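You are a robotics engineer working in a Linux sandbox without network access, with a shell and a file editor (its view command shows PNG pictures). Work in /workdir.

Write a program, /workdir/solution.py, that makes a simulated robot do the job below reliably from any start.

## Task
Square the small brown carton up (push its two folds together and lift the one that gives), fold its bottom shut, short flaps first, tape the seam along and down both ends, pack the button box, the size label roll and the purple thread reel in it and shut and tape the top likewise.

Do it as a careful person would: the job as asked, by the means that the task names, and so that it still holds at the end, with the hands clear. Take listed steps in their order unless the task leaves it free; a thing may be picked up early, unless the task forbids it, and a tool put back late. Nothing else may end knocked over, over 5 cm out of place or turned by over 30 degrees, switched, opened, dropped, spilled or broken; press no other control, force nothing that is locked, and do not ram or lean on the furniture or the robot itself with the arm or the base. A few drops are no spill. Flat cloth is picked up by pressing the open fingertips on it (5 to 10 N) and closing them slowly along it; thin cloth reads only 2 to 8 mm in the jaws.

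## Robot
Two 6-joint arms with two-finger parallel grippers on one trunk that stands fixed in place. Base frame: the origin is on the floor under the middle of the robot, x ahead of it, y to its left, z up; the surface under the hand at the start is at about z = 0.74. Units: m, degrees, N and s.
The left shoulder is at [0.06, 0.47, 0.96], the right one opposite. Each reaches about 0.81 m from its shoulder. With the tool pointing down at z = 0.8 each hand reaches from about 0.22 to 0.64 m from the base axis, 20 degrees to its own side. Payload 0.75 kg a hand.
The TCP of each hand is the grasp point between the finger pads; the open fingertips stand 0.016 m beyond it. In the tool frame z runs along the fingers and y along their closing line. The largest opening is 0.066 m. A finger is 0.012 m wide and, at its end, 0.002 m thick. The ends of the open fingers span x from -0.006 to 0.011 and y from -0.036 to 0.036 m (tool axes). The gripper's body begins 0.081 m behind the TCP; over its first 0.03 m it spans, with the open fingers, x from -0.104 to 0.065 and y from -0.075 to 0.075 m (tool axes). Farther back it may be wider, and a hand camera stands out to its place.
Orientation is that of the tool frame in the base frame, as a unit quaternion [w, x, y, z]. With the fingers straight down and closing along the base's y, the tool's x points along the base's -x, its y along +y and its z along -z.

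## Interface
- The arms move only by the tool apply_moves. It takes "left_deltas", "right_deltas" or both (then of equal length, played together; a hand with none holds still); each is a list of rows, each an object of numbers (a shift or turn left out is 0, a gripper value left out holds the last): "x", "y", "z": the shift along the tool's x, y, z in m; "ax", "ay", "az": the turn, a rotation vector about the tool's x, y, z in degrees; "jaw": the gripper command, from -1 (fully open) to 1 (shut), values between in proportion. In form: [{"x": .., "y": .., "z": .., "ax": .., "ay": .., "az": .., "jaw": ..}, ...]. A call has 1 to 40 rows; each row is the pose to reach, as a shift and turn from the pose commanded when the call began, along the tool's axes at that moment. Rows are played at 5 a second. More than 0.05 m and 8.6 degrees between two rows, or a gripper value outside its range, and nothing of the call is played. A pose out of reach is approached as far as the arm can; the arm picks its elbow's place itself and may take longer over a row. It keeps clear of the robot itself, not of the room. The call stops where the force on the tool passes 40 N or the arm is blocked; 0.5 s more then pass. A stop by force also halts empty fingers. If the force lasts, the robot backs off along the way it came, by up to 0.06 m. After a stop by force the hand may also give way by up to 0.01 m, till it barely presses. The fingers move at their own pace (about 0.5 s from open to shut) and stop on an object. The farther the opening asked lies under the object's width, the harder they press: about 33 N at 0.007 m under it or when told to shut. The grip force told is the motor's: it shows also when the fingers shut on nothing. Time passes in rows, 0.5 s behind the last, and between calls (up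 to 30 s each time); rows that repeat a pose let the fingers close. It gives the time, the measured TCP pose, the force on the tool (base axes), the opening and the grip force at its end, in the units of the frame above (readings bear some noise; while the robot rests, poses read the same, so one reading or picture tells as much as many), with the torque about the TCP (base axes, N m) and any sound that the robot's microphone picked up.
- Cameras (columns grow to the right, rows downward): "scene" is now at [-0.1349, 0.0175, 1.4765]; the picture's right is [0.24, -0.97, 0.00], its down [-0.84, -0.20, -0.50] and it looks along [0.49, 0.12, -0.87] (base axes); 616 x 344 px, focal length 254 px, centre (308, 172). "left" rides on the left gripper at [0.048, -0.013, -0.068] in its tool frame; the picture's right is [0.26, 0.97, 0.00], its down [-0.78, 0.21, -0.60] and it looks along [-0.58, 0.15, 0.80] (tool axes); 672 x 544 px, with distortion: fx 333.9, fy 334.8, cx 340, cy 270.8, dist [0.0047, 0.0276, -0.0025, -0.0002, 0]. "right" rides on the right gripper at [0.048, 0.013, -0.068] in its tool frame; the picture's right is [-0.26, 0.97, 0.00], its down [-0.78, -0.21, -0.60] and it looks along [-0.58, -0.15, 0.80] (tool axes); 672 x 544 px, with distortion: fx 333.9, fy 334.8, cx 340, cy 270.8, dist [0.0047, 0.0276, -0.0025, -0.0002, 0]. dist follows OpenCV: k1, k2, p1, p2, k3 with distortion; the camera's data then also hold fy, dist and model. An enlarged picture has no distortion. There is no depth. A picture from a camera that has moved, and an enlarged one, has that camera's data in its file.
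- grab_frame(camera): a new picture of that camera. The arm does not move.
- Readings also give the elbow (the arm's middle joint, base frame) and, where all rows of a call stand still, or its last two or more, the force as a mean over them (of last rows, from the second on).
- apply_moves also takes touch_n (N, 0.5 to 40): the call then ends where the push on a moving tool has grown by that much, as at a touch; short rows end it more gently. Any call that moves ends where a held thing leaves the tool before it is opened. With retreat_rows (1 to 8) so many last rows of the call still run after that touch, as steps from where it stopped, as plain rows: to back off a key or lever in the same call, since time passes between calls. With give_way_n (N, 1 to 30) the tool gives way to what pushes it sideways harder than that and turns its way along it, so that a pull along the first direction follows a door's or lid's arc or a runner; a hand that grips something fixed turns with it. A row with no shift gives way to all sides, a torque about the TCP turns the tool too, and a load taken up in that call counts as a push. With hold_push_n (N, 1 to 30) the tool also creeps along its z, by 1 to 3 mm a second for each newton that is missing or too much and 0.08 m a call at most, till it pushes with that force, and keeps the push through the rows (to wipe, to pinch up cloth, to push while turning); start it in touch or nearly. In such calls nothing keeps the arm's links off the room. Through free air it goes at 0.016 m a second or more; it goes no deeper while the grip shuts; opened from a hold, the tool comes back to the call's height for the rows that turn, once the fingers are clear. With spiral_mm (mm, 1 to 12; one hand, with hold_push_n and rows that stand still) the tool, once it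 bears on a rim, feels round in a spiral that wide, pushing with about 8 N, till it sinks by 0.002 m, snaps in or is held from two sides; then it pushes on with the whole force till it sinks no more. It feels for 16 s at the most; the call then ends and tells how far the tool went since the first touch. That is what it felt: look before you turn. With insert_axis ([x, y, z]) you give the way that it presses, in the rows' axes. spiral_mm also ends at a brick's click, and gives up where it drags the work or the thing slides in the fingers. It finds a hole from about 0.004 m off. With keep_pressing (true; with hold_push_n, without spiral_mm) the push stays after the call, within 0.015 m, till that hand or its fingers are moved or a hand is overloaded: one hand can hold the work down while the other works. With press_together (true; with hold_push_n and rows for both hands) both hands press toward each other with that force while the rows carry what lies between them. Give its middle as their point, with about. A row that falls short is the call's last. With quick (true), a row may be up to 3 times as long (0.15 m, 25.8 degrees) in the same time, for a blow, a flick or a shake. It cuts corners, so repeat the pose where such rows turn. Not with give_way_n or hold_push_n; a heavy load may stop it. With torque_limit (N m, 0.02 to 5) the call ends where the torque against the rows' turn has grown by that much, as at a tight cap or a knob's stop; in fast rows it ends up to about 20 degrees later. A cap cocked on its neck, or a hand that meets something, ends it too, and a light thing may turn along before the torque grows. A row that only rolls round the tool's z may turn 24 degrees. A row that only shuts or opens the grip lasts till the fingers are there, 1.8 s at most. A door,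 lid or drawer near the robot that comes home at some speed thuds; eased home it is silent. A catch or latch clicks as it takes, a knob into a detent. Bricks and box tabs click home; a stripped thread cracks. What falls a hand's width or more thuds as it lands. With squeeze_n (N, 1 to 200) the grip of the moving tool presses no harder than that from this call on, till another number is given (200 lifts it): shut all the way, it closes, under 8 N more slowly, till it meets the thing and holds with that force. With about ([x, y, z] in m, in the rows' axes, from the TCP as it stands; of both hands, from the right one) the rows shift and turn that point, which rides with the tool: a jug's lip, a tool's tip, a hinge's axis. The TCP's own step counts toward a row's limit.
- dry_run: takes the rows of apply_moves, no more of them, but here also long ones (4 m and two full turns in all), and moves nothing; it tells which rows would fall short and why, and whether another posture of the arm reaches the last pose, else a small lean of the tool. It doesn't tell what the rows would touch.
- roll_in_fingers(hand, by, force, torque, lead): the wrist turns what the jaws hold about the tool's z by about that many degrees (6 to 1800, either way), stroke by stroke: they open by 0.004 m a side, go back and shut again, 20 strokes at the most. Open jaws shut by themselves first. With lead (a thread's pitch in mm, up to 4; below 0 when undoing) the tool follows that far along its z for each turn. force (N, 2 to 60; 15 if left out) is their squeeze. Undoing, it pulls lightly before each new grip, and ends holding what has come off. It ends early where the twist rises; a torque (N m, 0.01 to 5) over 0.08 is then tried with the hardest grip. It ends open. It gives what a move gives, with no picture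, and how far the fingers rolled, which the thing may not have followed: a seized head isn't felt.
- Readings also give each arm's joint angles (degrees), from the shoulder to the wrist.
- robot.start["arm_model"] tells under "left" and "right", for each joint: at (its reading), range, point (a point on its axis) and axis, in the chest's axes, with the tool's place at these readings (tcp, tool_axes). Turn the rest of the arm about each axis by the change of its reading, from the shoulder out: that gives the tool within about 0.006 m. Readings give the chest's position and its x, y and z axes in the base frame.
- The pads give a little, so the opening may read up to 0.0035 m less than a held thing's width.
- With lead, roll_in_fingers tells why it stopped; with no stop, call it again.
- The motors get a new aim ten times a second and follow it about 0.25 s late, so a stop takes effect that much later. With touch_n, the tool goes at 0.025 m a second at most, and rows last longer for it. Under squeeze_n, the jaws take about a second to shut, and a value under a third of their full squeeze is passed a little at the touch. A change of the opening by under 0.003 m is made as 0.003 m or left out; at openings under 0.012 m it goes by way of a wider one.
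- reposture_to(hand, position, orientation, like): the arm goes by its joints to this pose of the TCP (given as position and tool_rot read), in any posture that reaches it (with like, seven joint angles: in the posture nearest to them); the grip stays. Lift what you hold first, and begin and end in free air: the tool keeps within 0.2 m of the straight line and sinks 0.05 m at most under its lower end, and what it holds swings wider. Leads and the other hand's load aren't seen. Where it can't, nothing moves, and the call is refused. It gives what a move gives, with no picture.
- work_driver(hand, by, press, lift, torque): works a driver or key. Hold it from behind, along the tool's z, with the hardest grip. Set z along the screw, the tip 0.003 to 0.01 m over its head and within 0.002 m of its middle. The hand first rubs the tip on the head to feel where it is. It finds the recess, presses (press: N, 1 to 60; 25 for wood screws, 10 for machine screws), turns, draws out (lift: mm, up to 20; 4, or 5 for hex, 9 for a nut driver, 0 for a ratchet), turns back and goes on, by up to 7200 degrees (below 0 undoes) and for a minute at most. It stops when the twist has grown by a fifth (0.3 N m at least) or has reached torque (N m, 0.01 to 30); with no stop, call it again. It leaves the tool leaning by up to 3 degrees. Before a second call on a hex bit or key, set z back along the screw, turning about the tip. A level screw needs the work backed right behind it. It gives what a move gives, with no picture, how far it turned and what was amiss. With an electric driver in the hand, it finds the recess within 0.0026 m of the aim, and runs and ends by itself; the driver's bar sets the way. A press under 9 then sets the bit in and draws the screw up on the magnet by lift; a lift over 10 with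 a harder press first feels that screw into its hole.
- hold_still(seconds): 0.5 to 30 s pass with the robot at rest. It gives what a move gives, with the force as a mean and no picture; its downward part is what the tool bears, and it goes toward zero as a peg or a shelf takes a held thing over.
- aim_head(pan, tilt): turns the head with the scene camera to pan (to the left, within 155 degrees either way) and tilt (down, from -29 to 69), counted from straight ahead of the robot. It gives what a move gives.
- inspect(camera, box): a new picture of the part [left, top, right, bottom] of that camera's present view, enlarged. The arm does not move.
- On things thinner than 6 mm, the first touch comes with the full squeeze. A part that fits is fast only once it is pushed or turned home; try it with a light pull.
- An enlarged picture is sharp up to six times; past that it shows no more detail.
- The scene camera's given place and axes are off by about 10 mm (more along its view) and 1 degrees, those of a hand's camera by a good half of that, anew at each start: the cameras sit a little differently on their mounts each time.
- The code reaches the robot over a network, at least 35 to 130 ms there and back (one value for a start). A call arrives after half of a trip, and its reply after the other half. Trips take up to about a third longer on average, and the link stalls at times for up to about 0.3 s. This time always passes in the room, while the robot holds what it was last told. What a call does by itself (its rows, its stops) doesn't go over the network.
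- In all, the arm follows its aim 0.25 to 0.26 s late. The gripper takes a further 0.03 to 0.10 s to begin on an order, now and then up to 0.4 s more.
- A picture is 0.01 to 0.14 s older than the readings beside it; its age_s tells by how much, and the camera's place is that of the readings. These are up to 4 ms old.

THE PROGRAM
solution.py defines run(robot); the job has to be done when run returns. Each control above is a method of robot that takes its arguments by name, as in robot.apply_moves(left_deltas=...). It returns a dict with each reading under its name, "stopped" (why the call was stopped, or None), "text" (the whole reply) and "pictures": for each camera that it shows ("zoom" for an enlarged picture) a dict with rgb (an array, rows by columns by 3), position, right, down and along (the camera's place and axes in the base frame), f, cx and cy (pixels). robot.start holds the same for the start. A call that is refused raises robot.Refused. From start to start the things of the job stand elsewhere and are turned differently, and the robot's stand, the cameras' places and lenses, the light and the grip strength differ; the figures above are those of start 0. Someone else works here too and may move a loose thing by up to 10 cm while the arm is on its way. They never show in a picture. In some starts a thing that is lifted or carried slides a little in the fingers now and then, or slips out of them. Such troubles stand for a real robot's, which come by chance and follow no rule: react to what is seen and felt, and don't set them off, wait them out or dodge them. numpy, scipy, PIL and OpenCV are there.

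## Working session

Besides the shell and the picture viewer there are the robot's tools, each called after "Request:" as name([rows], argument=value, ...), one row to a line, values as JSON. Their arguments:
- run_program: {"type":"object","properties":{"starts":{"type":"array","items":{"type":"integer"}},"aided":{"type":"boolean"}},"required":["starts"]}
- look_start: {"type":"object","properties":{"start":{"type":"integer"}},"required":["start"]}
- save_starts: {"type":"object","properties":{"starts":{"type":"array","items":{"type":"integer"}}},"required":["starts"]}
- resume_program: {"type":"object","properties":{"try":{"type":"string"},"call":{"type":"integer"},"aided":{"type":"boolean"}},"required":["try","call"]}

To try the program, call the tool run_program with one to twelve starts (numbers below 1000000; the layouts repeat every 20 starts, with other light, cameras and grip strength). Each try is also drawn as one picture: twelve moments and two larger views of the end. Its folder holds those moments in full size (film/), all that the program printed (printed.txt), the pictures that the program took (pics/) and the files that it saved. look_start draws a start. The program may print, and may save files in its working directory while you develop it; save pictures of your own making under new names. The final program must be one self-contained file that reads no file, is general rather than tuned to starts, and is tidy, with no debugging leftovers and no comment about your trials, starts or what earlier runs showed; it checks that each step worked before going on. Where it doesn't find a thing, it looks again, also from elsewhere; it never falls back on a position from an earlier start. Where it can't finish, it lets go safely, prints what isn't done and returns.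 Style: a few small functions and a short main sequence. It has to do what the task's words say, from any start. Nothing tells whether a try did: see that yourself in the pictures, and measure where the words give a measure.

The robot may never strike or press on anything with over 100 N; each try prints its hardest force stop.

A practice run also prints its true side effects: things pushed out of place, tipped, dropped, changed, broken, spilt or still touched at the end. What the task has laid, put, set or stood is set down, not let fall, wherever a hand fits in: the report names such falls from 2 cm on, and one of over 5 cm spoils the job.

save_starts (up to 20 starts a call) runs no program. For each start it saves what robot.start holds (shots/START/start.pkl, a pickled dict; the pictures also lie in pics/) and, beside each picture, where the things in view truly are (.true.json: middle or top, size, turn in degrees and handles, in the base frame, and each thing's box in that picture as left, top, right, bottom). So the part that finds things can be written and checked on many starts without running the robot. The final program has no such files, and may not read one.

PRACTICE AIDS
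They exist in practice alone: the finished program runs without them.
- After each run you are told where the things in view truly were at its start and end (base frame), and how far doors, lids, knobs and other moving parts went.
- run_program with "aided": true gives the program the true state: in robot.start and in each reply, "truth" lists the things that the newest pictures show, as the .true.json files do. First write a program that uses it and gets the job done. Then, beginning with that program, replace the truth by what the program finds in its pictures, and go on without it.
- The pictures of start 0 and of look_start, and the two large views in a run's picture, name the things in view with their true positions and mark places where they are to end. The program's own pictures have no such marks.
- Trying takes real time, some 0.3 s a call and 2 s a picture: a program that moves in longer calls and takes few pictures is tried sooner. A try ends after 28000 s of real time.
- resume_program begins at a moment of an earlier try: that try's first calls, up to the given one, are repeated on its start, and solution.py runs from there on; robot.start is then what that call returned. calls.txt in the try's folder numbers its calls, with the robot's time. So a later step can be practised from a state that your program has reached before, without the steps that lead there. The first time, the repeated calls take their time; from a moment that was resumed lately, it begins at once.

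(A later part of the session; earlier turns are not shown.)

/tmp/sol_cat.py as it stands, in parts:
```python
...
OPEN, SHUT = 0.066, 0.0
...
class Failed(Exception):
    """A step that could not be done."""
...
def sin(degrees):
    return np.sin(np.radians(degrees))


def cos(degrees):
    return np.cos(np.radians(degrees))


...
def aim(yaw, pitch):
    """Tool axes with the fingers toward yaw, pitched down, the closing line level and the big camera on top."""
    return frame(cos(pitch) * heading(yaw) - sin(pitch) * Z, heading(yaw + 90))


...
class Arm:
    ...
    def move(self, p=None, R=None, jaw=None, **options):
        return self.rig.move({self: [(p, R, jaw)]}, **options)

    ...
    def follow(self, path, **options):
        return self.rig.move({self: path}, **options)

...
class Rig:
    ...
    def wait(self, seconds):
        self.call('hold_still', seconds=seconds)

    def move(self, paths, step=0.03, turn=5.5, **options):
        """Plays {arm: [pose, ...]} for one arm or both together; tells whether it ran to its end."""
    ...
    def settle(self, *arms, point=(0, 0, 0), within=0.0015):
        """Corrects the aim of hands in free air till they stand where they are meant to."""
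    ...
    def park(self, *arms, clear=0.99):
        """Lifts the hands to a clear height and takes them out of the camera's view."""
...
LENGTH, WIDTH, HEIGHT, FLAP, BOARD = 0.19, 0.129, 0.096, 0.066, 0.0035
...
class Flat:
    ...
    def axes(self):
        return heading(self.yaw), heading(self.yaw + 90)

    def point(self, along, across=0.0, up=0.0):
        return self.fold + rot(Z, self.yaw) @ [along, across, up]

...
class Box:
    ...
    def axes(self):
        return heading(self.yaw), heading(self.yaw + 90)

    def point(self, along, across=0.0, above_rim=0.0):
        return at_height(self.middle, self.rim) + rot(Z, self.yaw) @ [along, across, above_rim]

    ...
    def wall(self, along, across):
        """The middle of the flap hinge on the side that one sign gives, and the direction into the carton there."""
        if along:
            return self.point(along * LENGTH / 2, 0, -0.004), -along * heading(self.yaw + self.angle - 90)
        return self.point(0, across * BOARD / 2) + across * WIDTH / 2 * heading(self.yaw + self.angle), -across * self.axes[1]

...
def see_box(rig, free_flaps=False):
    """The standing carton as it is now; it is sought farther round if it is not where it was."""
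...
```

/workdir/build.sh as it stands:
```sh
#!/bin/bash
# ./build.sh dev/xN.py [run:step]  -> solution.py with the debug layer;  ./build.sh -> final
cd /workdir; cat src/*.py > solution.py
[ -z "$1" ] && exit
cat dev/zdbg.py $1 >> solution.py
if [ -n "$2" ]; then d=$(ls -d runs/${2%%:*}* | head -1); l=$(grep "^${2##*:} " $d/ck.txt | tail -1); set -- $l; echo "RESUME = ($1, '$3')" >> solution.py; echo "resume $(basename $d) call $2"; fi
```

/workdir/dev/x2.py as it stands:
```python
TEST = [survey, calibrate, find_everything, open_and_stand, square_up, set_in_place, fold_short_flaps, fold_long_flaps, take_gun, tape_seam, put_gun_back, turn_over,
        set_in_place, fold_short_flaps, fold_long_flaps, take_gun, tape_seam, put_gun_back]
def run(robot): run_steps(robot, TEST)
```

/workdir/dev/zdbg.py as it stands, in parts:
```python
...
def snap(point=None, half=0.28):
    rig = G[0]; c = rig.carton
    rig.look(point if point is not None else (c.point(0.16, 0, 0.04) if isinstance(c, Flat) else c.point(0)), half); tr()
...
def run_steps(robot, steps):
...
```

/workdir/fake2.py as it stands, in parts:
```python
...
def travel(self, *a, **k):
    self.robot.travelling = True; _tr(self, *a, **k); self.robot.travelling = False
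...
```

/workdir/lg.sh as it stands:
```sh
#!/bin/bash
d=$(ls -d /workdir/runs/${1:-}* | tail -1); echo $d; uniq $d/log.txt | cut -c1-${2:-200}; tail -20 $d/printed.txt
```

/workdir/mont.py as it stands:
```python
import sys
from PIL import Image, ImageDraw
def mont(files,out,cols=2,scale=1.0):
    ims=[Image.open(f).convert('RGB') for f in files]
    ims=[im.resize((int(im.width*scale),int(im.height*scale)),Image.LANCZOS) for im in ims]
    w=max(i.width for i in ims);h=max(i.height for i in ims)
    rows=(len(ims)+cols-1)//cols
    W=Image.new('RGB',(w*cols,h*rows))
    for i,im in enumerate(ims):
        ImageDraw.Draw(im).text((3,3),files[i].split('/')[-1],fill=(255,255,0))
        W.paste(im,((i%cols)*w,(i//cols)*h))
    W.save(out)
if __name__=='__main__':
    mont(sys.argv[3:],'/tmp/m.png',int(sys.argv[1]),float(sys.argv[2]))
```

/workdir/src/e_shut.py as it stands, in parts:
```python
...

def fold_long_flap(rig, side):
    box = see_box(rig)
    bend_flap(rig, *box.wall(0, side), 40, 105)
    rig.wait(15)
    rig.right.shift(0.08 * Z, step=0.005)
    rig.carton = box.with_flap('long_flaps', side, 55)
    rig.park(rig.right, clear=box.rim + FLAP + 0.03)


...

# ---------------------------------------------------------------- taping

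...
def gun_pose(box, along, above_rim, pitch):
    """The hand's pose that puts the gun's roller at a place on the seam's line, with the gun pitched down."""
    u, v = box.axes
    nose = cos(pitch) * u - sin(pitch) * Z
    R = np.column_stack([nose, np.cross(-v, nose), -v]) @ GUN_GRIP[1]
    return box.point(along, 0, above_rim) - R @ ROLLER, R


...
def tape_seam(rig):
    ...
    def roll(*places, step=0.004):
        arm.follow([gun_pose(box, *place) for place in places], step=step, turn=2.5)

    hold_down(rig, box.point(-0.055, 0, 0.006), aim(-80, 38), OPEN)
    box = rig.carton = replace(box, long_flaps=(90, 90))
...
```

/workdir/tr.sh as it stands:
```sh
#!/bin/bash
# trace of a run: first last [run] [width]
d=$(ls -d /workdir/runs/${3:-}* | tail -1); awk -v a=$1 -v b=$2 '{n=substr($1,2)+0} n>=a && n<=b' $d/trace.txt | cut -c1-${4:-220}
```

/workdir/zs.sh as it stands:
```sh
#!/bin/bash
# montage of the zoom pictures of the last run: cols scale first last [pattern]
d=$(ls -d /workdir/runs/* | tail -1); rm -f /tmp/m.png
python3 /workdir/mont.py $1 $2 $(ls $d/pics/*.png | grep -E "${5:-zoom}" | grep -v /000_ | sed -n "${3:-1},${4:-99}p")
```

```bash
cd /workdir && ./tr.sh 184 215 056 260 | grep -v "park\|look" | head -40; echo; ./tr.sh 130 200 054 230 | grep -v "park\|look\|travel\|settle" | head -60
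```

```text
#186 t474 travel316<bend_flap993 |R (443 -85 993) e(-1 0 -9) F(-12 -11 -4) w45
#187 t476 bend_flap994<fold_long1027 |R (443 -86 933) e(-2 -1 -12) F(15 14 2) w45
#188 t477 settle304<bend_flap995 |R (444 -85 946) e(-1 -1 1) F(-12 -12 -4) w45
#189 t480 grip231<bend_flap996 |R (444 -85 945) e(0 0 0) F(-13 -13 -5) w2 || (351 -185 857) y-41 t90 z(809 906) lbof=88 lw=89 rbof=86
#190 t486 bend_flap997<fold_long1027 |R (403 -134 890) e(-1 -3 3) F(-7 -8 -1) w40 || (321 -218 854) y-41 t90 z(806 902) babof=12 lbof=88 lw=88 rbof=86
#191 t501 wait275<fold_long1028
#192 t505 fold_long1029<fold_long1036 |R (404 -133 968) e(0 -2 1) F(1 1 -4) w40
#196 t519 travel316<bend_flap993 |R (351 -339 1023) e(-1 -2 -5) F(-6 -3 -3) w45
#197 t522 travel316<bend_flap993 |R (318 -215 996) e(-1 -1 -6) F(-6 -5 -3) w45
#198 t523 bend_flap994<fold_long1027 |R (317 -215 941) e(-1 -1 -4) F(0 1 4) w45
#199 t524 settle304<bend_flap995 |R (318 -215 942) e(-1 -1 -3) F(-5 -4 0) w45
#200 t525 settle304<bend_flap995 |R (319 -214 945) e(0 0 0) F(-6 -5 -2) w45
#201 t527 grip231<bend_flap996 |R (319 -214 945) e(0 0 0) F(-2 -1 0) w2 || (321 -218 854) y-40 t90 z(806 902) babof=12 lbof=88 lw=87 rbof=86
#202 t533 bend_flap997<fold_long1027 |R (359 -167 887) e(0 0 0) F(7 8 -1) w40 || (350 -183 854) y-41 t90 z(806 902) babof=12 fbof=14 lbof=88 lw=88 rbof=86
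#203 t549 wait275<fold_long1028
#204 t552 fold_long1029<fold_long1036 |R (360 -167 966) e(1 -1 -2) F(0 0 -5) w40
#209 t569 travel316<take_gun1068 |R (464 -459 996) e(-3 0 -6) F(0 -2 4) w66
#210 t575 travel316<take_gun1068 |R (507 -473 859) e(-3 -1 -6) F(1 -2 2) w66
#211 t577 travel316<take_gun1068 |R (496 -478 825) e(-3 0 -6) F(0 0 2) w66
#212 t579 take_gun1069 |R (495 -478 747) e(-4 0 -4) F(-5 0 6) w66
#213 t580 settle304<take_gun1070 |R (498 -478 750) e(0 0 -1) F(-1 1 -6) w66
#214 t584 grip231<take_gun1071 |R (500 -478 752) e(1 0 1) F(2 -1 0) w22
#215 t586 take_gun1073 |R (494 -478 822) e(-4 0 -9) F(1 -1 -9) w22

#133 t304 set_in_pl953 |R (462 -212 920) e(-3 -1 -8) F(1 1 2) w50
#136 t308 grip231<set_in_pl955 |R (467 -212 928) e(1 -1 0) F(-8 -4 0) w2 || (344 -211 854) y-34 t90 z(806 902) lw=88
#137 t310 set_in_pl956 |R (492 -183 928) e(2 -2 0) F(4 3 7) w2 || (363 -189 854) y-29 t90 z(806 902) lw=83
#138 t313 grip231<set_in_pl957 |R (491 -183 929) e(1 -2 1) F(-2 -1 0) w45
#139 t315 set_in_pl958 |R (493 -182 997) e(3 -1 -1) F(-13 -10 -5) w45
#145 t329 fold_shor981<fold_shor1004 |R (329 -77 934) e(-2 -2 -7) F(0 1 4) w45
#148 t333 grip231<fold_shor983 |R (332 -75 940) e(1 0 -1) F(-6 -8 0) w2 || (361 -190 854) y-30 t90 z(806 902) lw=83
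#149 t336 fold_shor984<fold_shor1004 |R (361 -98 919) e(3 0 5) F(-8 -4 5) w2 || (358 -195 854) y-35 t90 z(806 902) lbof=58 lw=86
#150 t340 fold_shor985<fold_shor1004 |R (379 -111 883) e(2 2 6) F(8 7 4) w40 || (358 -197 854) y-36 t90 z(806 902) lbof=116 lw=87
#151 t342 fold_shor986<fold_shor1004 |R (378 -113 935) e(1 0 -3) F(1 1 -5) w40 || (357 -199 854) y-36 t90 z(806 902) lbof=58 lw=87
#152 t343 fold_shor988<fold_shor1004 |R (341 -83 941) e(1 0 -2) F(0 1 -4) w66
#155 t347 fold_shor990<fold_shor1004 |R (339 -82 868) e(0 1 4) F(0 2 6) w66 || (356 -199 854) y-36 t90 z(806 902) lbof=128 lw=87
#157 t350 grip231<fold_shor992 |R (340 -84 862) e(0 -1 -2) F(0 0 5) w29 || (356 -197 854) y-35 t90 z(806 902) lbof=145 lw=87
#158 t381 wait274<fold_shor993 || (356 -197 854) y-35 t90 z(806 902) lbof=147 lw=87
#159 t383 grip231<fold_shor994 |R (340 -85 861) e(0 -2 -3) F(3 4 2) w50 || (352 -194 854) y-35 t90 z(806 902) lbof=133 lw=87
#160 t387 fold_shor995<fold_shor1004 |R (340 -85 929) e(1 -2 -5) F(1 1 -5) w50 || (348 -191 854) y-34 t90 z(806 902) lbof=89 lw=87
#165 t402 fold_shor981<fold_shor1004 |R (472 -177 933) e(-1 -1 -8) F(0 0 2) w45
#168 t406 grip231<fold_shor983 |R (473 -176 942) e(0 0 1) F(-3 -3 0) w2 || (346 -168 854) y-43 t90 z(806 902) lbof=89 lw=92
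#169 t408 fold_shor984<fold_shor1004 |R (446 -148 923) e(-1 5 9) F(0 1 8) w2 || (346 -170 854) y-42 t90 z(806 903) lbof=89 lw=91 rbof=58
#170 t412 fold_shor985<fold_shor1004 |R (432 -138 885) e(3 -2 8) F(-7 -5 6) w40 || (344 -168 854) y-42 t90 z(806 902) lbof=89 lw=90 rbof=114
#171 t414 fold_shor986<fold_shor1004 |R (430 -138 936) e(1 -2 -1) F(0 1 -5) w40 || (340 -167 854) y-42 t90 z(806 902) lbof=89 lw=90 rbof=57
#172 t415 fold_shor988<fold_shor1004 |R (464 -170 945) e(0 -2 2) F(-11 -8 -2) w66
#174 t419 fold_shor990<fold_shor1004 |R (463 -167 868) e(-1 2 4) F(0 0 6) w66 || (340 -166 854) y-42 t90 z(806 902) lbof=89 lw=90 rbof=126
#178 t424 grip231<fold_shor992 |R (466 -172 862) e(1 -4 -2) F(-1 -2 0) w29 || (345 -175 854) y-42 t90 z(806 902) lbof=88 lw=90 rbof=144 STOP stopped in row 7 (right hand): the held thing left the tool; the commanded pose is now th
#179 t454 wait274<fold_shor993
#180 t456 grip231<fold_shor994 |R (465 -171 862) e(0 1 0) F(6 5 -2) w50 || (347 -176 854) y-42 t90 z(806 902) lbof=88 lw=89 rbof=131
#181 t460 fold_shor995<fold_shor1004 |R (466 -173 933) e(0 -1 1) F(2 0 -4) w50 || (352 -181 854) y-42 t90 z(806 902) lbof=88 lw=89 rbof=87
#187 t474 fold_long1017 |L (465 -58 927) e(-2 2 -13) F(1 0 4) w0 |R (324 -203 935) e(-4 -2 -5) F(0 1 4) w0
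#192 t484 fold_long1019 |L (423 -120 918) e(11 2 24) F(2 2 12) w0 |R (382 -136 898) e(-1 5 5) F(-6 -4 9) w0 || (391 -141 854) y-51 t90 z(806 902) babof=90 lbof=90 lw=87 rbof=90
#193 t499 wait274<fold_long1020 || (391 -141 854) y-51 t90 z(806 902) babof=90 batf=2 lbof=90 lw=87 rbof=90
#194 t503 fold_long1021 |L (413 -122 972) e(2 0 -2) F(1 -2 -6) w0 |R (383 -139 971) e(0 1 -3) F(3 0 -5) w0 || (393 -145 854) y-46 t90 z(806 902) babof=53 lbof=89 lw=87 rbof=89
#197 t510 wait274
```

```bash
cd /workdir
python3 - <<'EOF'
import re
s=open('src/e_shut.py').read()
a=s.index('def fold_long_flap(rig, side):'); b=s.index('# ---------------------------------------------------------------- taping')
s=s[:a]+'''def flank_on_flap(box, arm, fold, load):
    """The pose that lays the underside of the shut fingers across the edge of the long flap on the arm's side."""
    hinge, inward = box.wall(0, arm.side)
    edge = hinge + FLAP * (cos(fold) * Z + sin(fold) * inward) - 0.025 * arm.side * box.axes[0]
    R = aim(box.yaw + 33 - 90 * arm.side, np.interp(fold, [25, 80], [10, 27]))
    return edge - R @ [0.0125, 0, -0.022] - load * Z, R, SHUT


def fold_long_flaps(rig):
    """Presses both long flaps down by their edges, which does not push the carton aside."""
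    box, loads = see_box(rig), {rig.left: 0.03, rig.right: 0.02}
    rig.travel({arm: flank_on_flap(box, arm, 0, -0.04) for arm in loads})
    rig.move({arm: [flank_on_flap(box, arm, 0, -0.012)] for arm in loads}, step=0.01)
    rig.settle(*loads)
    for folds in ((4, 10, 20), (30, 40), (50, 60), (70, 80, 90)):
        rig.move({arm: [flank_on_flap(box, arm, fold, load * min(1, fold / 20)) for fold in folds] for arm, load in loads.items()}, step=0.004)
        snap()
    rig.wait(20)
    rig.move({arm: [(arm.p + 0.1 * Z,)] for arm in loads}, step=0.005)
    rig.carton = replace(box, long_flaps=(55, 55))
    rig.park(*loads, clear=0)
    if min(see_box(rig, free_flaps=True).long_flaps) < 38:
        raise Failed('the long flaps did not stay folded')


'''+s[b:]
open('src/e_shut.py','w').write(s)
EOF
./build.sh dev/x2.py 054:7; cat fake2.py | head -80
```

```text
resume 054_start6 call 184
"""kinematic stand-in over all layouts: python3 fake2.py [dev/x.py] [layouts]; vision is replaced by what the program expects"""
import sys, os; sys.path.insert(0, '/workdir'); from lib import *
os.makedirs('/tmp/fake', exist_ok=True); extra = [os.path.abspath(sys.argv[1])]; os.chdir('/tmp/fake')
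S = module(['/workdir/dev/zdbg.py'] + extra); globals().update({k: v for k, v in vars(S).items() if not k.startswith('__')})
LAY = '''434,-113,-102|364,104|465,52|444,179|399;378,-118,-87|283,24|378,90|532,101|349;354,-58,-89|325,137|445,86|485,166|349;347,-129,-100|437,130|311,56|454,20|349;355,-106,-96|285,63|390,70|518,94|349;392,-161,-92|299,-1|407,67|492,35|349;477,-115,-90|369,50|498,131|507,40|449;427,35,-90|323,178|447,230|593,256|399;353,-155,-84|515,116|369,71|497,21|349;392,-7,-91|338,154|476,189|550,195|399;377,-115,-90|303,113|464,99|543,99|349;477,-15,-90|450,182|542,146|683,195|449;387,-248,-98|328,20|367,-63|520,-57|399;361,-241,-73|572,3|294,-40|391,-43|349;404,-177,-103|343,44|458,54|453,-20|399;343,-106,-102|306,78|432,63|486,164|349;361,-126,-87|302,139|324,35|397,42|349;471,-98,-100|361,68|539,69|444,61|399;418,-84,-91|326,103|444,68|444,143|399;477,-15,-90|383,146|491,146|589,133|449'''.split(';')
def truth_of(n):
    T = {}
    for f in glob.glob('/workdir/shots/%d/pics/*.true.json' % n): T.update({t['name']: t for t in json.load(open(f))['things']})
    return T
FIRST = [i for i, l in enumerate(source().split('\n')) if '-- squaring up' in l][0]
class Robot:
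    class Refused(Exception): pass
    def __init__(s, n):
        s.start = pickle.load(open('/workdir/shots/%d/start.pkl' % n, 'rb')); s.s = dict(s.start); s.issues = {}; s.step = ''; s.t = 0
    def note(s, what, value):
        f = sys._getframe()
        names = []
        while f and (f.f_code.co_filename != '/tmp/sol_cat.py' or f.f_lineno < FIRST or f.f_code.co_name in ('_logged', '_traced', 'go', 'roll', 'push')):
            names.append(f.f_code.co_name); f = f.f_back
        k = (s.step, what + ('@%s%d' % ('P' if 'park' in names else 'T' if 'travel' in names else '', f.f_lineno) if f else '')); s.issues[k] = min(s.issues.get(k, 1e9), value)
    def reply(s): return dict(s.s, text='', stopped=None, clock=s.t, pictures={k: s.start['pictures']['scene'] for k in ('scene', 'zoom')})
    def put(s, a, p, R, jaw=None, like=None):
        h = a.name; tip = p + 0.016 * R[:, 2]; q0 = np.delete(like if like is not None else s.s[h + '_joint angles'], 2); q = a.inverse(tip, R, q0)
        x, y, z, w = Rotation.from_matrix(R).as_quat()
        s.s[h + '_position'], s.s[h + '_tool_rot'], s.s[h + '_joint angles'] = list(p), [w, x, y, z], list(np.insert(q, 2, 0)); s.cmd[h] = p, R
        if jaw is not None: s.s[h + '_width'] = max(0.033 * (1 - jaw), s.held)
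        m = np.minimum(q - [-180, -106, 0, -180, -107, -180], [180, 72, 180, 180, 128, 180] - q); H = h[0].upper()
        if m.min() < 3: s.note(H + ' q%d' % (m.argmin() + 1), m.min())
        if abs(q[4]) < 8: s.note(H + ' q5~0', abs(q[4]))
        if like is None and np.abs(q - q0).max() > 25: s.note(H + ' jump', -np.abs(q - q0).max())
        r = 1000 * (0.602 - norm(a.p - a.HAND * a.R[:, 2] - a.shoulder))
        if r < 0: s.note(H + ' reach', r)
        P = tip + a.hull @ R.T; d = 1000 * np.maximum(P[:, 0] - 0.173, P[:, 2] - 0.843).min()
        if d < 3: s.note(H + ' deck', d)
        d = 1000 * ((s.rig.back - P[:, 0]) * 0.866 + (P[:, 2] - 0.74) * 0.5)[(P[:, 2] < 0.98) & (P[:, 1] > s.leaf[0])].min(initial=1)
        if d < 8: s.note(H + ' leaflet', d)
        L = np.vstack([a.hull[:20], (a.hull[4:12][:, None] + a.hull[None, 4:12]).reshape(-1, 3) / 2, cuboid((-.02, .02), (-.014 - a.jaw / 2, .014 + a.jaw / 2), (-0.04,))]); P = tip + L @ R.T
        if P[4:, 2].min() < 0.745: s.note(H + ' table', 1000 * (P[4:, 2].min() - 0.74))
        g = s.rig.gun; b = s.rig.carton
        if isinstance(b, Box) and s.travelling:
            Q = (np.vstack([P, tip + a.hull[20:] @ R.T]) - b.point(0)) @ rot(Z, b.yaw); top = FLAP * max(cos(min(b.long_flaps)), cos(min(b.short_flaps)))
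            d = 1000 * np.max([np.abs(Q[:, 0]) - 0.097, np.abs(Q[:, 1]) - 0.068, Q[:, 2] - top], 0).min()
            if d < 12 and b.angle > 60: s.note(H + ' BOX', d)
        for nm, c, rad, top in [(t.name[4:], t.middle, 0.042 if 'box' in t.name else 0.025, t.height) for t in s.rig.goods] + ([('gun', g.point(0.128, 0.028), 0.051, 0.058)] + [('gun', g.point(k), 0.012, 0.047) for k in np.linspace(-0.05, 0.06, 8)]) * ('gun' not in s.step):
            d = 1000 * np.maximum(np.hypot(*(P - c)[:, :2].T) - rad, P[:, 2] - 0.74 - top).min()
            if d < 6 and 'pack' not in s.step: s.note(H + ' ' + nm, d)
    def apply_moves(s, **kw):
        for a in (s.rig.left, s.rig.right):
            p0, R0 = s.cmd[a.name]; rows = kw.get(a.name + '_deltas', [])
            for r in rows:
                p, R = p0 + R0 @ [r[k] for k in 'xyz'], R0 @ Rotation.from_rotvec(np.radians([r['a' + k] for k in 'xyz'])).as_matrix()
                if norm(p - s.cmd[a.name][0]) > 0.05 or norm(turn_between(R, s.cmd[a.name][1])) > 8.6: s.note('ROW too long', 0)
                s.put(a, p, R, r['jaw'])
            if rows: dt = 0.5 + 0.2 * len(rows)
        s.t += dt; return s.reply()
    def hold_still(s, seconds): s.t += seconds; return s.reply()
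    def reposture_to(s, hand, position, orientation, like): s.put(getattr(s.rig, hand), np.array(position), Rotation.from_quat(np.roll(orientation, -1)).as_matrix(), like=like); return s.reply()
    def __getattr__(s, k): return lambda **kw: s.reply()
_tr = Rig.travel
def travel(self, *a, **k):
    self.robot.travelling = True; _tr(self, *a, **k); self.robot.travelling = False
Rig.travel = travel; Robot.travelling = False
Arm.FRICTION = Arm.FRICTION * 0; Arm.DROOP = Arm.DROOP * 0
n_seen = [0]
def _feel(self, depth=0):
    self.shift(-0.0145 * Z); return self.p[2]
Arm.feel = _feel
def fake_flat(rig):
    f = rig.carton; n_seen[0] += 1
    if n_seen[0] > 1: rig.carton = flat_place(rig, f)
    return rig.carton
S.see_flat = fake_flat; S.see_box = lambda rig, **k: rig.carton; S.locate = lambda *a, **k: None; S.fit_flat = lambda view, guess, **k: replace(guess, opening=42, tilt=0)
_v = {}
Rig.look = lambda self, *a: _v.setdefault(0, None) or _v.__setitem__(0, View(self.scene, self.camera_error, self.colour_gain)) or _v[0]
if hasattr(S, 'fake_patch'): S.fake_patch(S)
ALL = {}
for n in [int(k) for k in sys.argv[2].split(',')] if len(sys.argv) > 2 else range(20):
    r = Robot(n); rig = r.rig = S.G[0] = Rig(r); rig.n = 0; r.cmd = {a.name: a.sent for a in (rig.left, rig.right)}; n_seen[0] = 0
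    f = [np.array(eval(x + ',')) / 1000 for x in LAY[n].split('|')]; T = truth_of(n)
    rig.carton = Flat(at_height(f[0], TABLE) - 0.095 * heading(1000 * f[0][2]), 1000 * f[0][2]); rig.back = max(f[4][0] + 0.17, rig.carton.fold[0] + 0.112); pass
```

Request:
resume_program(try="054_start6", call=184, aided=true)

```text
start 6: the program ran to its end; ended at 523 s after 21 calls; force stops 1, the hardest at 40 N; side effects: none; picture: runs/057_start6/film.png
truly, at the start (base frame, m): small brown carton middle [0.477, -0.115, 0.742], turned -90.0 degrees; button box middle [0.369, 0.05, 0.756], turned -152.0 degrees; small brown carton inside top [0.435, -0.115, 0.808], turned -90.0 degrees; size label roll middle [0.498, 0.131, 0.755], turned 73.0 degrees; purple thread reel middle [0.507, 0.04, 0.769], turned -40.0 degrees; small brown carton left bottom flap middle [0.4, -0.085, 0.748], turned to 0.0 degrees (shut 90.0, open 0.0); small brown carton front bottom flap middle [0.396, -0.115, 0.742], turned to 0.0 degrees (shut 90.0, open 0.0); small brown carton back bottom flap middle [0.396, -0.245, 0.75], turned to 0.0 degrees (shut 90.0, open 0.0); green thumb knob middle [0.449, 0.21, 0.757], turned -90.0 degrees; small brown carton left wall middle [0.477, -0.085, 0.748], turned to 2.0 degrees (shut 90.0, open 0.0); blue thumb knob middle [0.501, 0.21, 0.757], turned -90.0 degrees; tension spring middle [0.449, 0.26, 0.757], turned -90.0 degrees; small brown carton back wall middle [0.477, -0.245, 0.75], turned to 178.0 degrees (shut 90.0, open 0.0); tension spring middle [0.501, 0.26, 0.757], turned -90.0 degrees; yellow thumb knob middle [0.553, 0.21, 0.757], turned -90.0 degrees; spring peg board middle [0.527, 0.235, 0.747], turned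 -90.0 degrees
truly, at the end (base frame, m): small brown carton middle [0.365, -0.183, 0.854], turned -43.0 degrees; button box middle [0.369, 0.05, 0.756], turned -152.0 degrees; small brown carton inside top [0.41, -0.134, 0.896], turned -43.0 degrees; size label roll middle [0.498, 0.131, 0.755], turned 73.0 degrees; purple thread reel middle [0.507, 0.04, 0.769], turned -40.0 degrees; tension spring middle [0.449, 0.26, 0.757], turned -90.0 degrees; eyelet bar middle [0.462, 0.44, 0.75], turned -88.0 degrees; green thumb knob middle [0.449, 0.21, 0.757], turned -90.0 degrees; tension spring middle [0.501, 0.26, 0.757], turned -90.0 degrees; small brown carton front bottom flap middle [0.377, -0.171, 0.931], turned to 31.0 degrees (shut 90.0, open 0.0); blue thumb knob middle [0.501, 0.21, 0.757], turned -90.0 degrees; red tape gun middle [0.527, -0.456, 0.769], turned 10.0 degrees; spring peg board middle [0.527, 0.235, 0.747], turned -90.0 degrees; tension spring middle [0.553, 0.26, 0.757], turned -90.0 degrees; small brown carton right bottom flap middle [0.458, -0.178, 0.9], turned to 86.5 degrees (shut 90.0, open 0.0)
truly, parts that move: small brown carton left bottom flap turns from 90 (shut) to 0 (open) degrees: 0 at the start, 0 to 88.4 on the way, 88.4 at the end; small brown carton front bottom flap turns from 90 (shut) to 0 (open) degrees: 0 at the start, -1.3 to 56.8 on the way, 31 at the end; small brown carton back bottom flap turns from 90 (shut) to 0 (open) degrees: 0 at the start, 0 to 54.4 on the way, 28.5 at the end; small brown carton left wall turns from 90 (shut) to 0 (open) degrees: 2 at the start, 2 to 89.6 on the way, 88.8 at the end; small brown carton back wall turns from 90 (shut) to 0 (open) degrees: 178 at the start, 90.4 to 178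 on the way, 91.2 at the end; small brown carton right bottom flap turns from 90 (shut) to 0 (open) degrees: 86.6 at the start, 86.5 to 87.4 on the way, 86.5 at the end; small brown carton right wall turns from 90 (shut) to 0 (open) degrees: 89 at the start, 87.8 to 89.6 on the way, 88.8 at the end; small brown carton back top flap turns from 90 (shut) to 0 (open) degrees: 1 at the start, -4.9 to 19.1 on the way, 8 at the end
```

```bash
cd /workdir && ./lg.sh; ./tr.sh 184 215 057 260 | grep -v "park\|look"; ./zs.sh 3 1 1 6
```

```text
/workdir/runs/057_start6
== 7 fold_long_flaps #184 t=468
    box #185 (396 -130) yaw -41.9 angle 85.1 flaps [0. 0.] err (-2 2) 0.1 true angle 89.0
     true (351 -181 854) yaw -42.0 tilt 90 z [0.806, 0.902];babof=14.2 baw=91.3 fbof=20.6 ftf=1.6 lbof=88.4 lw=88.7 rbof=86.5 rtf=-1.2 rw=88.7
     true (347 -187 853) yaw -43.0 tilt 90 z [0.805, 0.901];babof=33.5 batf=-4.9 baw=92.2 fbof=48.6 ftf=7.0 lbof=88.4 lw=87.8 rbof=87.4 rtf=-1.2 rw=87.8
     true (356 -179 854) yaw -43.0 tilt 90 z [0.806, 0.902];babof=54.4 batf=5.8 baw=90.4 fbof=56.6 ftf=-3.5 lbof=88.4 lw=89.6 rbof=87.1 rtf=-1.2 rw=89.6
  #196 STOP stopped in row 11 (right hand): the force on the tool passed its limit at 40 N (the readings are from after the stop); t
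     true (375 -174 854) yaw -43.0 tilt 92 z [0.806, 0.902];babof=50.2 batf=19.1 baw=90.9 fbof=56.7 ftf=-1.4 lbof=88.4 ltf=-1.3 lw=89.1 rbof=87.2 rtf=1.3 rw=89.1
    box #204 (413 -134) yaw -41.9 angle 86.2 flaps [29. 33.] err (1 1) 1.1 true angle 88.8
Traceback (most recent call last):
  File "solution.py", line 1237, in run_steps
    step(rig); tr()
    ~~~~^^^^^
  File "solution.py", line 1047, in fold_long_flaps
    raise Failed('the long flaps did not stay folded')
<run_path>.Failed: the long flaps did not stay folded

     true (365 -183 854) yaw -43.0 tilt 90 z [0.806, 0.902];babof=28.5 batf=8.0 baw=91.2 fbof=31.0 ftf=-1.2 lbof=88.4 ltf=-1.3 lw=88.8 rbof=86.5 rtf=1.3 rw=88.8
#186 t474 travel316<fold_long1036 |L (422 -91 1003) e(0 0 -13) F(-9 8 1) w0 |R (369 -170 1011) e(-1 -1 -6) F(2 -1 3) w0
#187 t475 fold_long1037 |L (422 -91 976) e(0 1 -12) F(2 0 4) w0 |R (369 -170 983) e(-2 -1 -5) F(1 -1 3) w0
#188 t476 settle304<fold_long1038 |L (423 -92 981) e(0 0 -8) F(3 -2 -6) w0 |R (371 -170 989) e(0 -1 0) F(0 -1 -6) w0
#189 t477 settle304<fold_long1038 |L (423 -92 987) e(0 0 -1) F(2 -1 -6) w0
#190 t480 fold_long1040 |L (410 -107 975) e(3 1 32) F(-5 7 15) w0 |R (389 -149 971) e(4 3 18) F(-4 -2 15) w0 || (351 -181 854) y-42 t90 z(806 902) babof=14 fbof=20 lbof=88 lw=89 rbof=86
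#192 t482 fold_long1040 |L (393 -130 964) e(-1 -6 34) F(-4 4 11) w0 |R (403 -134 950) e(4 3 11) F(-2 0 8) w0 || (347 -186 853) y-43 t90 z(805 901) babof=33 batf=-5 fbof=48 ftf=7 lbof=88 lw=88 rbof=87
#194 t485 fold_long1040 |L (390 -134 944) e(6 1 36) F(-5 14 16) w0 |R (414 -125 941) e(5 0 22) F(-8 -9 18) w0 || (355 -179 854) y-43 t90 z(806 902) babof=54 batf=5 fbof=56 ftf=-3 lbof=88 lw=90 rbof=87
#196 t488 fold_long1040 |L (415 -130 943) e(37 13 70) F(1 -2 2) w0 |R (434 -118 938) e(19 0 55) F(-1 -1 2) w0 || (375 -174 854) y-43 t92 z(806 902) babof=50 batf=19 fbof=57 lbof=88 lw=89 rbof=87 STOP stopped in row 11 (right hand): the force on the tool passed
#198 t509 wait275<fold_long1042 || (374 -174 854) y-43 t91 z(806 902) babof=49 batf=18 fbof=57 lbof=88 lw=89 rbof=87
#199 t513 fold_long1043 |L (414 -129 1037) e(-1 0 -7) F(0 -2 -6) w0 |R (432 -119 1035) e(-2 -1 -3) F(0 1 -6) w0 || (365 -183 854) y-43 t90 z(806 902) babof=28 batf=8 fbof=31 lbof=88 lw=89 rbof=86
#205 t523 wait275
```

View /tmp/m.png

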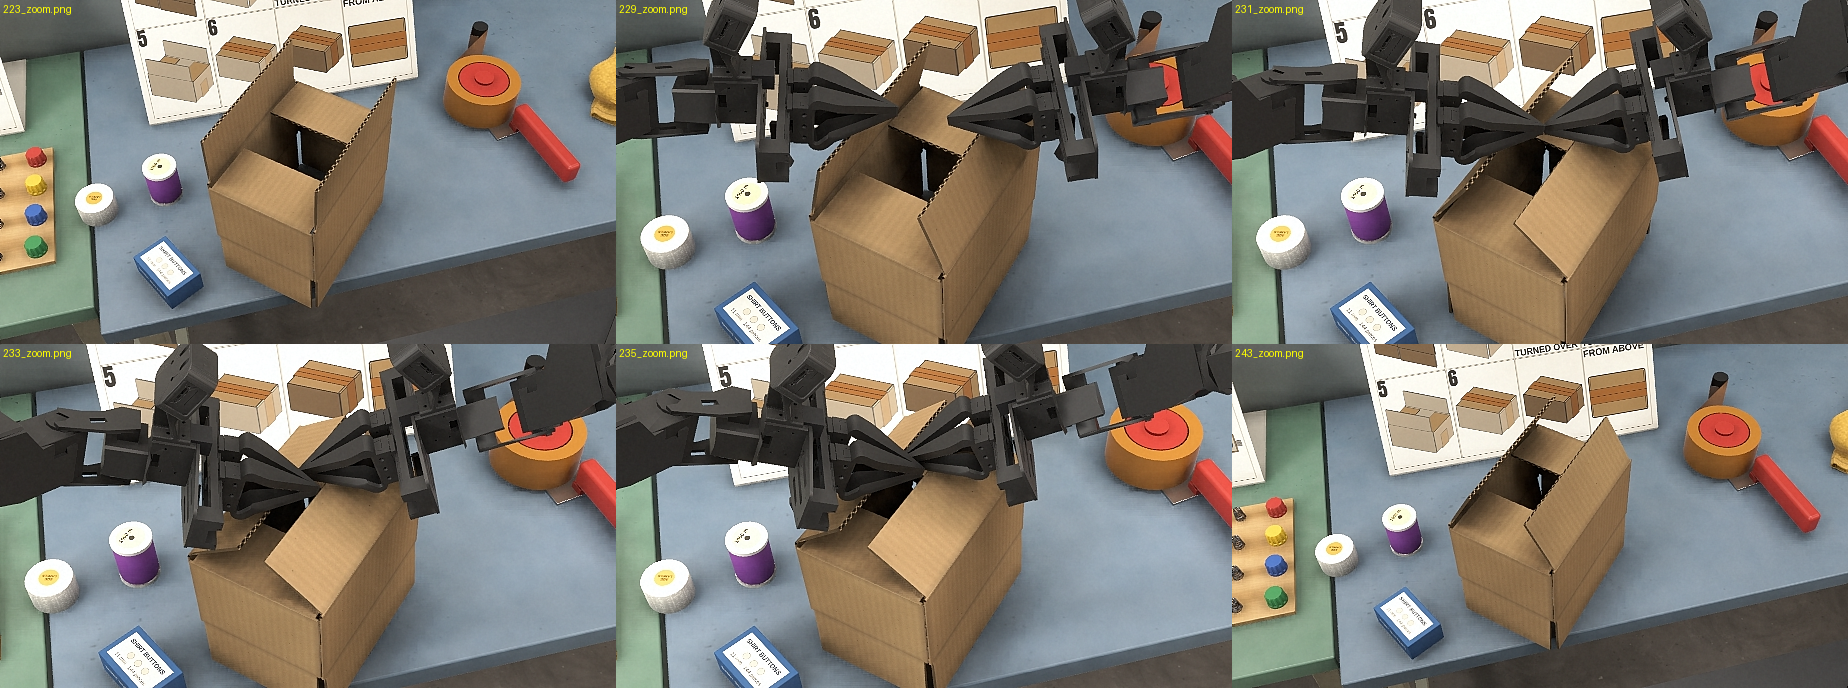

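```bash
cd /workdir
python3 - <<'EOF'
s=open('src/e_shut.py').read()
a=s.index('def flank_on_flap('); b=s.index('# ---------------------------------------------------------------- taping')
s=s[:a]+'''def fold_long_flaps(rig):
    """Lays the fingers' level undersides on the edges of both long flaps and presses them down, which pushes nothing aside."""
    box, loads = see_box(rig, free_flaps=True), {rig.left: 0.028, rig.right: 0.018}

    def poses(inward, height, pitch, load=0):
        return {arm: (box.point(-0.018 * arm.side, arm.side * (WIDTH / 2 - inward), height - load * loads[arm]),
                      aim(box.yaw + 33 - 90 * arm.side, pitch), SHUT) for arm in loads}

    def go(*stages, step=0.004):
        rig.move({arm: [poses(*stage)[arm] for stage in stages] for arm in loads}, step=step)

    rig.travel(poses(0.018, 0.115, 10))
    go((0.018, 0.087, 10), step=0.01)
    rig.settle(*loads)
    go((0.02, 0.07, 10), (0.041, 0.07, 10, 1), (0.056, 0.058, 14, 1))
    snap()
    go((0.056, 0.003, 27, 1))
    snap()
    rig.wait(20)
    go((0.05, 0.1, 27), step=0.006)
    rig.carton = replace(box, long_flaps=(55, 55))
    rig.park(*loads, clear=0)
    if min(see_box(rig, free_flaps=True).long_flaps) < 38:
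        raise Failed('the long flaps did not stay folded')


'''+s[b:]
s=s.replace('''        arm.follow([gun_pose(box, *place) for place in places], step=step, turn=2.5)
''','''        arm.follow([gun_pose(box, *place) for place in places], step=step, turn=2.5)
        snap()
''')
open('src/e_shut.py','w').write(s)
EOF
cat > dev/x2.py <<'EOF'
TEST = [survey, calibrate, find_everything, open_and_stand, square_up, set_in_place, fold_short_flaps, fold_long_flaps, take_gun, tape_seam, put_gun_back, turn_over]
def run(robot): run_steps(robot, TEST)
EOF
./build.sh dev/x2.py 054:7
```

```text
resume 054_start6 call 184
```

Request:
resume_program(try="054_start6", call=184, aided=true)

```text
start 6: the program ran to its end; ended at 607 s after 53 calls; force stops 0; side effects: parcel gun is still touched; picture: runs/058_start6/film.png
truly, at the start (base frame, m): small brown carton middle [0.477, -0.115, 0.742], turned -90.0 degrees; button box middle [0.369, 0.05, 0.756], turned -152.0 degrees; small brown carton inside top [0.435, -0.115, 0.808], turned -90.0 degrees; size label roll middle [0.498, 0.131, 0.755], turned 73.0 degrees; purple thread reel middle [0.507, 0.04, 0.769], turned -40.0 degrees; small brown carton left bottom flap middle [0.4, -0.085, 0.748], turned to 0.0 degrees (shut 90.0, open 0.0); small brown carton front bottom flap middle [0.396, -0.115, 0.742], turned to 0.0 degrees (shut 90.0, open 0.0); small brown carton back bottom flap middle [0.396, -0.245, 0.75], turned to 0.0 degrees (shut 90.0, open 0.0); green thumb knob middle [0.449, 0.21, 0.757], turned -90.0 degrees; small brown carton left wall middle [0.477, -0.085, 0.748], turned to 2.0 degrees (shut 90.0, open 0.0); blue thumb knob middle [0.501, 0.21, 0.757], turned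 -90.0 degrees; tension spring middle [0.449, 0.26, 0.757], turned -90.0 degrees; small brown carton back wall middle [0.477, -0.245, 0.75], turned to 178.0 degrees (shut 90.0, open 0.0); tension spring middle [0.501, 0.26, 0.757], turned -90.0 degrees; yellow thumb knob middle [0.553, 0.21, 0.757], turned -90.0 degrees; spring peg board middle [0.527, 0.235, 0.747], turned -90.0 degrees
truly, at the end (base frame, m): small brown carton middle [0.351, -0.17, 0.854], turned -54.0 degrees; button box middle [0.369, 0.05, 0.756], turned -152.0 degrees; size label roll middle [0.498, 0.131, 0.755], turned 73.0 degrees; purple thread reel middle [0.507, 0.04, 0.769], turned -40.0 degrees; small brown carton back bottom flap middle [0.431, -0.109, 0.91], turned to 76.7 degrees (shut 90.0, open 0.0); red tape gun middle [0.427, -0.116, 1.057], turned -63.0 degrees; small brown carton right bottom flap middle [0.441, -0.182, 0.899], turned to 88.4 degrees (shut 90.0, open 0.0); small brown carton front bottom flap middle [0.371, -0.156, 0.924], turned to 47.7 degrees (shut 90.0, open 0.0); small brown carton left bottom flap middle [0.367, -0.078, 0.899], turned to 89.0 degrees (shut 90.0, open 0.0); small brown carton left wall middle [0.348, -0.051, 0.854], turned to 91.2 degrees (shut 90.0, open 0.0); small brown carton back top flap middle [0.457, -0.09, 0.773], turned to 0.7 degrees (shut 90.0, open 0.0); small brown carton front top flap middle [0.351, -0.17, 0.773], turned to 0.9 degrees (shut 90.0, open 0.0); small brown carton left top flap middle [0.348, -0.051, 0.777], turned to 0.0 degrees (shut 90.0, open 0.0); carton leaflet middle [0.736, -0.16, 0.873], turned -90.0 degrees; green thumb knob middle [0.449, 0.21, 0.757], turned -90.0 degrees; blue thumb knob middle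 [0.501, 0.21, 0.757], turned -90.0 degrees
truly, parts that move: small brown carton left bottom flap turns from 90 (shut) to 0 (open) degrees: 0 at the start, 0 to 90.8 on the way, 89 at the end; small brown carton front bottom flap turns from 90 (shut) to 0 (open) degrees: 0 at the start, -1.3 to 90.5 on the way, 47.7 at the end; small brown carton back bottom flap turns from 90 (shut) to 0 (open) degrees: 0 at the start, 0 to 90.4 on the way, 76.7 at the end; small brown carton left wall turns from 90 (shut) to 0 (open) degrees: 2 at the start, 2 to 92.8 on the way, 91.2 at the end; small brown carton back wall turns from 90 (shut) to 0 (open) degrees: 178 at the start, 87.2 to 178 on the way, 88.8 at the end; small brown carton right bottom flap turns from 90 (shut) to 0 (open) degrees: 86.6 at the start, 86.6 to 91.3 on the way, 88.4 at the end; small brown carton right wall turns from 90 (shut) to 0 (open) degrees: 89 at the start, 87.6 to 92.8 on the way, 91.2 at the end; small brown carton back top flap turns from 90 (shut) to 0 (open) degrees: 1 at the start, -6.2 to 7.2 on the way, 0.7 at the end
```

```bash
cd /workdir && ./lg.sh | grep -v "  true"; ./tr.sh 184 260 058 270 | grep -v "park\|look"; ./zs.sh 4 0.75 2 16
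```

```text
/workdir/runs/058_start6
== 7 fold_long_flaps #184 t=468
    box #185 (396 -130) yaw -41.8 angle 85.1 flaps [-1. -0.] err (-2 2) 0.2 true angle 89.0
    box #199 (407 -119) yaw -49.6 angle 89.3 flaps [49. 45.] err (0 1) 0.4 true angle 92.4
== 8 take_gun #199 t=517
    the tape gun (441 -488) 10 err (3 1)
== 9 tape_seam #209 t=551
    box #210 (407 -119) yaw -49.6 angle 89.4 flaps [48. 45.] err (0 1) 0.4 true angle 92.4
  #225 heard rip
  #229 heard snap
  #236 STOP stopped in row 19 (right hand): the arm was blocked; the commanded pose is now the measured one
Traceback (most recent call last):
  File "solution.py", line 1239, in run_steps
    step(rig); tr()
    ~~~~^^^^^
  File "solution.py", line 1135, in tape_seam
    hold_down(rig, box.point(0.062, 0.005, 0.006), aim(-92, 24), SHUT)
    ~~~~~~~~~^^^^^^^^^^^^^^^^^^^^^^^^^^^^^^^^^^^^^^^^^^^^^^^^^^^^^^^^^
  File "solution.py", line 1107, in hold_down
    rig.travel({rig.left: (tip + 0.065 * Z, R, jaw)})
    ~~~~~~~~~~^^^^^^^^^^^^^^^^^^^^^^^^^^^^^^^^^^^^^^^
  File "solution.py", line 317, in travel
    raise Failed('an arm was held up on its way')
<run_path>.Failed: an arm was held up on its way

#186 t474 travel316<fold_long1036 |L (414 -83 1003) e(0 1 -14) F(-8 8 1) w0 |R (377 -178 1011) e(-1 -1 -6) F(2 -1 3) w0
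#187 t475 go1034<fold_long1037 |L (413 -83 977) e(-1 1 -12) F(1 -1 4) w0 |R (376 -178 984) e(-2 0 -5) F(1 0 3) w0
#188 t476 settle304<fold_long1038 |L (414 -83 980) e(0 1 -9) F(1 0 -6) w0 |R (378 -177 988) e(0 0 -1) F(0 0 -6) w0
#189 t477 settle304<fold_long1038 |L (415 -84 987) e(1 0 -2) F(1 1 -7) w0
#190 t478 settle304<fold_long1038 |L (414 -84 988) e(0 0 -1) F(12 -10 -3) w0
#191 t482 go1034<fold_long1039 |L (391 -115 969) e(2 -3 37) F(-5 7 13) w0 |R (407 -147 952) e(3 2 10) F(-3 -1 8) w0 || (346 -188 853) y-42 t90 z(805 901) babof=23 batf=-6 fbof=46 ftf=8 lbof=88 lw=88 rbof=87
#193 t486 go1034<fold_long1041 |L (369 -127 920) e(-19 -15 43) F(-11 11 17) w0 |R (412 -145 906) e(8 4 19) F(-3 -2 14) w0 || (350 -180 854) y-48 t90 z(806 902) babof=76 batf=7 fbof=90 ftf=-2 lbof=90 lw=93 rbof=90
#195 t507 wait275<fold_long1043 || (351 -180 854) y-48 t90 z(806 902) babof=77 batf=7 fbof=90 ftf=-3 lbof=91 lw=93 rbof=91
#196 t511 go1034<fold_long1044 |L (391 -110 1000) e(-2 -2 -2) F(0 -1 -6) w0 |R (400 -154 1000) e(0 -1 -2) F(0 1 -5) w0 || (358 -166 854) y-50 t90 z(806 902) babof=45 fbof=53 lbof=89 lw=92 rbof=88
#201 t524 travel316<take_gun1080 |R (463 -459 995) e(-3 0 -7) F(0 0 3) w66
#202 t531 travel316<take_gun1080 |R (506 -474 859) e(-4 -1 -6) F(0 0 1) w66
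#203 t532 travel316<take_gun1080 |R (494 -478 825) e(-4 0 -5) F(1 -1 2) w66
#204 t535 take_gun1081 |R (494 -478 746) e(-4 0 -5) F(-4 -1 5) w66
#205 t535 settle304<take_gun1082 |R (498 -478 750) e(-1 0 -1) F(-2 -1 -7) w66
#206 t539 grip231<take_gun1083 |R (499 -476 751) e(0 2 0) F(0 0 -1) w22
#207 t541 take_gun1085 |R (495 -479 823) e(-4 -1 -7) F(1 -2 -9) w22
#208 t548 travel316<take_gun1088 |R (490 -444 1047) e(-4 1 -13) F(1 0 -9) w22
#209 t551 travel316<take_gun1088 |R (418 -447 1114) e(-3 1 -11) F(2 1 -9) w22
#211 t558 travel316<hold_down1107 |L (368 -74 961) e(-3 3 -12) F(-5 8 0) w66
#212 t558 settle304<hold_down1108 |L (370 -79 971) e(-1 -1 -2) F(-7 10 -2) w66
#213 t559 settle304<hold_down1108 |L (372 -77 971) e(1 0 -2) F(0 -2 -4) w66
#214 t560 settle304<hold_down1108 |L (372 -77 971) e(1 0 -2) F(1 -1 -4) w66
#215 t561 settle304<hold_down1108 |L (373 -76 972) e(2 1 -1) F(2 -2 -5) w66
#216 t566 hold_down1109<tape_seam1124 |L (373 -83 911) e(2 -6 25) F(2 -1 11) w66 || (357 -166 854) y-50 t90 z(806 902) babof=90 fbof=86 lbof=90 lw=92 rbof=90
#217 t568 tape_seam1126 |R (501 -204 1113) e(-3 1 -18) F(-8 -5 -9) w22
#218 t571 roll1121<tape_seam1127 |R (510 -219 1016) e(-4 -2 -16) F(-1 0 -1) w22
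#220 t572 settle304<tape_seam1128 |R (516 -216 1024) e(2 1 -8) F(-10 -4 -7) w22
#221 t573 settle304<tape_seam1128 |R (520 -214 1029) e(6 3 -3) F(-8 -4 -7) w22
#222 t574 settle304<tape_seam1128 |R (522 -214 1031) e(8 3 -2) F(-9 -5 -8) w22
#223 t576 roll1121<tape_seam1129 |R (506 -197 1032) e(17 -9 -1) F(15 1 -3) w22
#225 t579 roll1121<tape_seam1130 |R (511 -200 1068) e(16 -6 -3) F(2 0 -11) w22 || (356 -165 855) y-50 t90 z(806 904) babof=90 fbof=86 lbof=90 lw=92 rbof=90 HEARD rip
#227 t583 roll1121<tape_seam1131 |R (495 -179 1084) e(11 3 2) F(12 5 0) w22 || (356 -166 854) y-50 t90 z(806 902) babof=90 fbof=87 lbof=90 lw=92 rbof=90
#229 t587 roll1121<tape_seam1132 |R (464 -143 1077) e(10 3 2) F(11 6 -1) w22 HEARD snap
#231 t590 let_up1113<tape_seam1133 |L (370 -78 955) e(-2 -1 -1) F(1 0 -6) w66 || (356 -166 854) y-50 t90 z(806 902) babof=88 fbof=53 lbof=90 lw=92 rbof=89
#232 t592 let_up1114<tape_seam1133 |L (321 30 964) e(1 -2 8) F(5 -8 1) w66
#233 t598 roll1121<tape_seam1134 |R (394 -55 1081) e(10 9 21) F(-3 -5 4) w22 || (356 -166 854) y-50 t90 z(806 902) babof=90 fbof=53 lbof=90 lw=92 rbof=90
#234 t601 roll1121<tape_seam1134 |R (363 -21 1060) e(12 4 6) F(-2 -10 -3) w22 || (356 -166 854) y-50 t90 z(806 902) babof=89 fbof=53 lbof=90 lw=92 rbof=90
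#236 t606 travel316<hold_down1107 |L (445 -136 956) e(-5 27 -17) F(13 -15 0) w0 || (351 -170 854) y-54 t90 z(806 902) babof=76 fbof=48 lbof=89 lw=91 rbof=88 STOP stopped in row 19 (right hand): the arm was blocked; the commanded pose is now the measure
#237 t607 wait275 || (351 -170 854) y-54 t90 z(806 902) babof=77 fbof=48 lbof=89 lw=91 rbof=88
```

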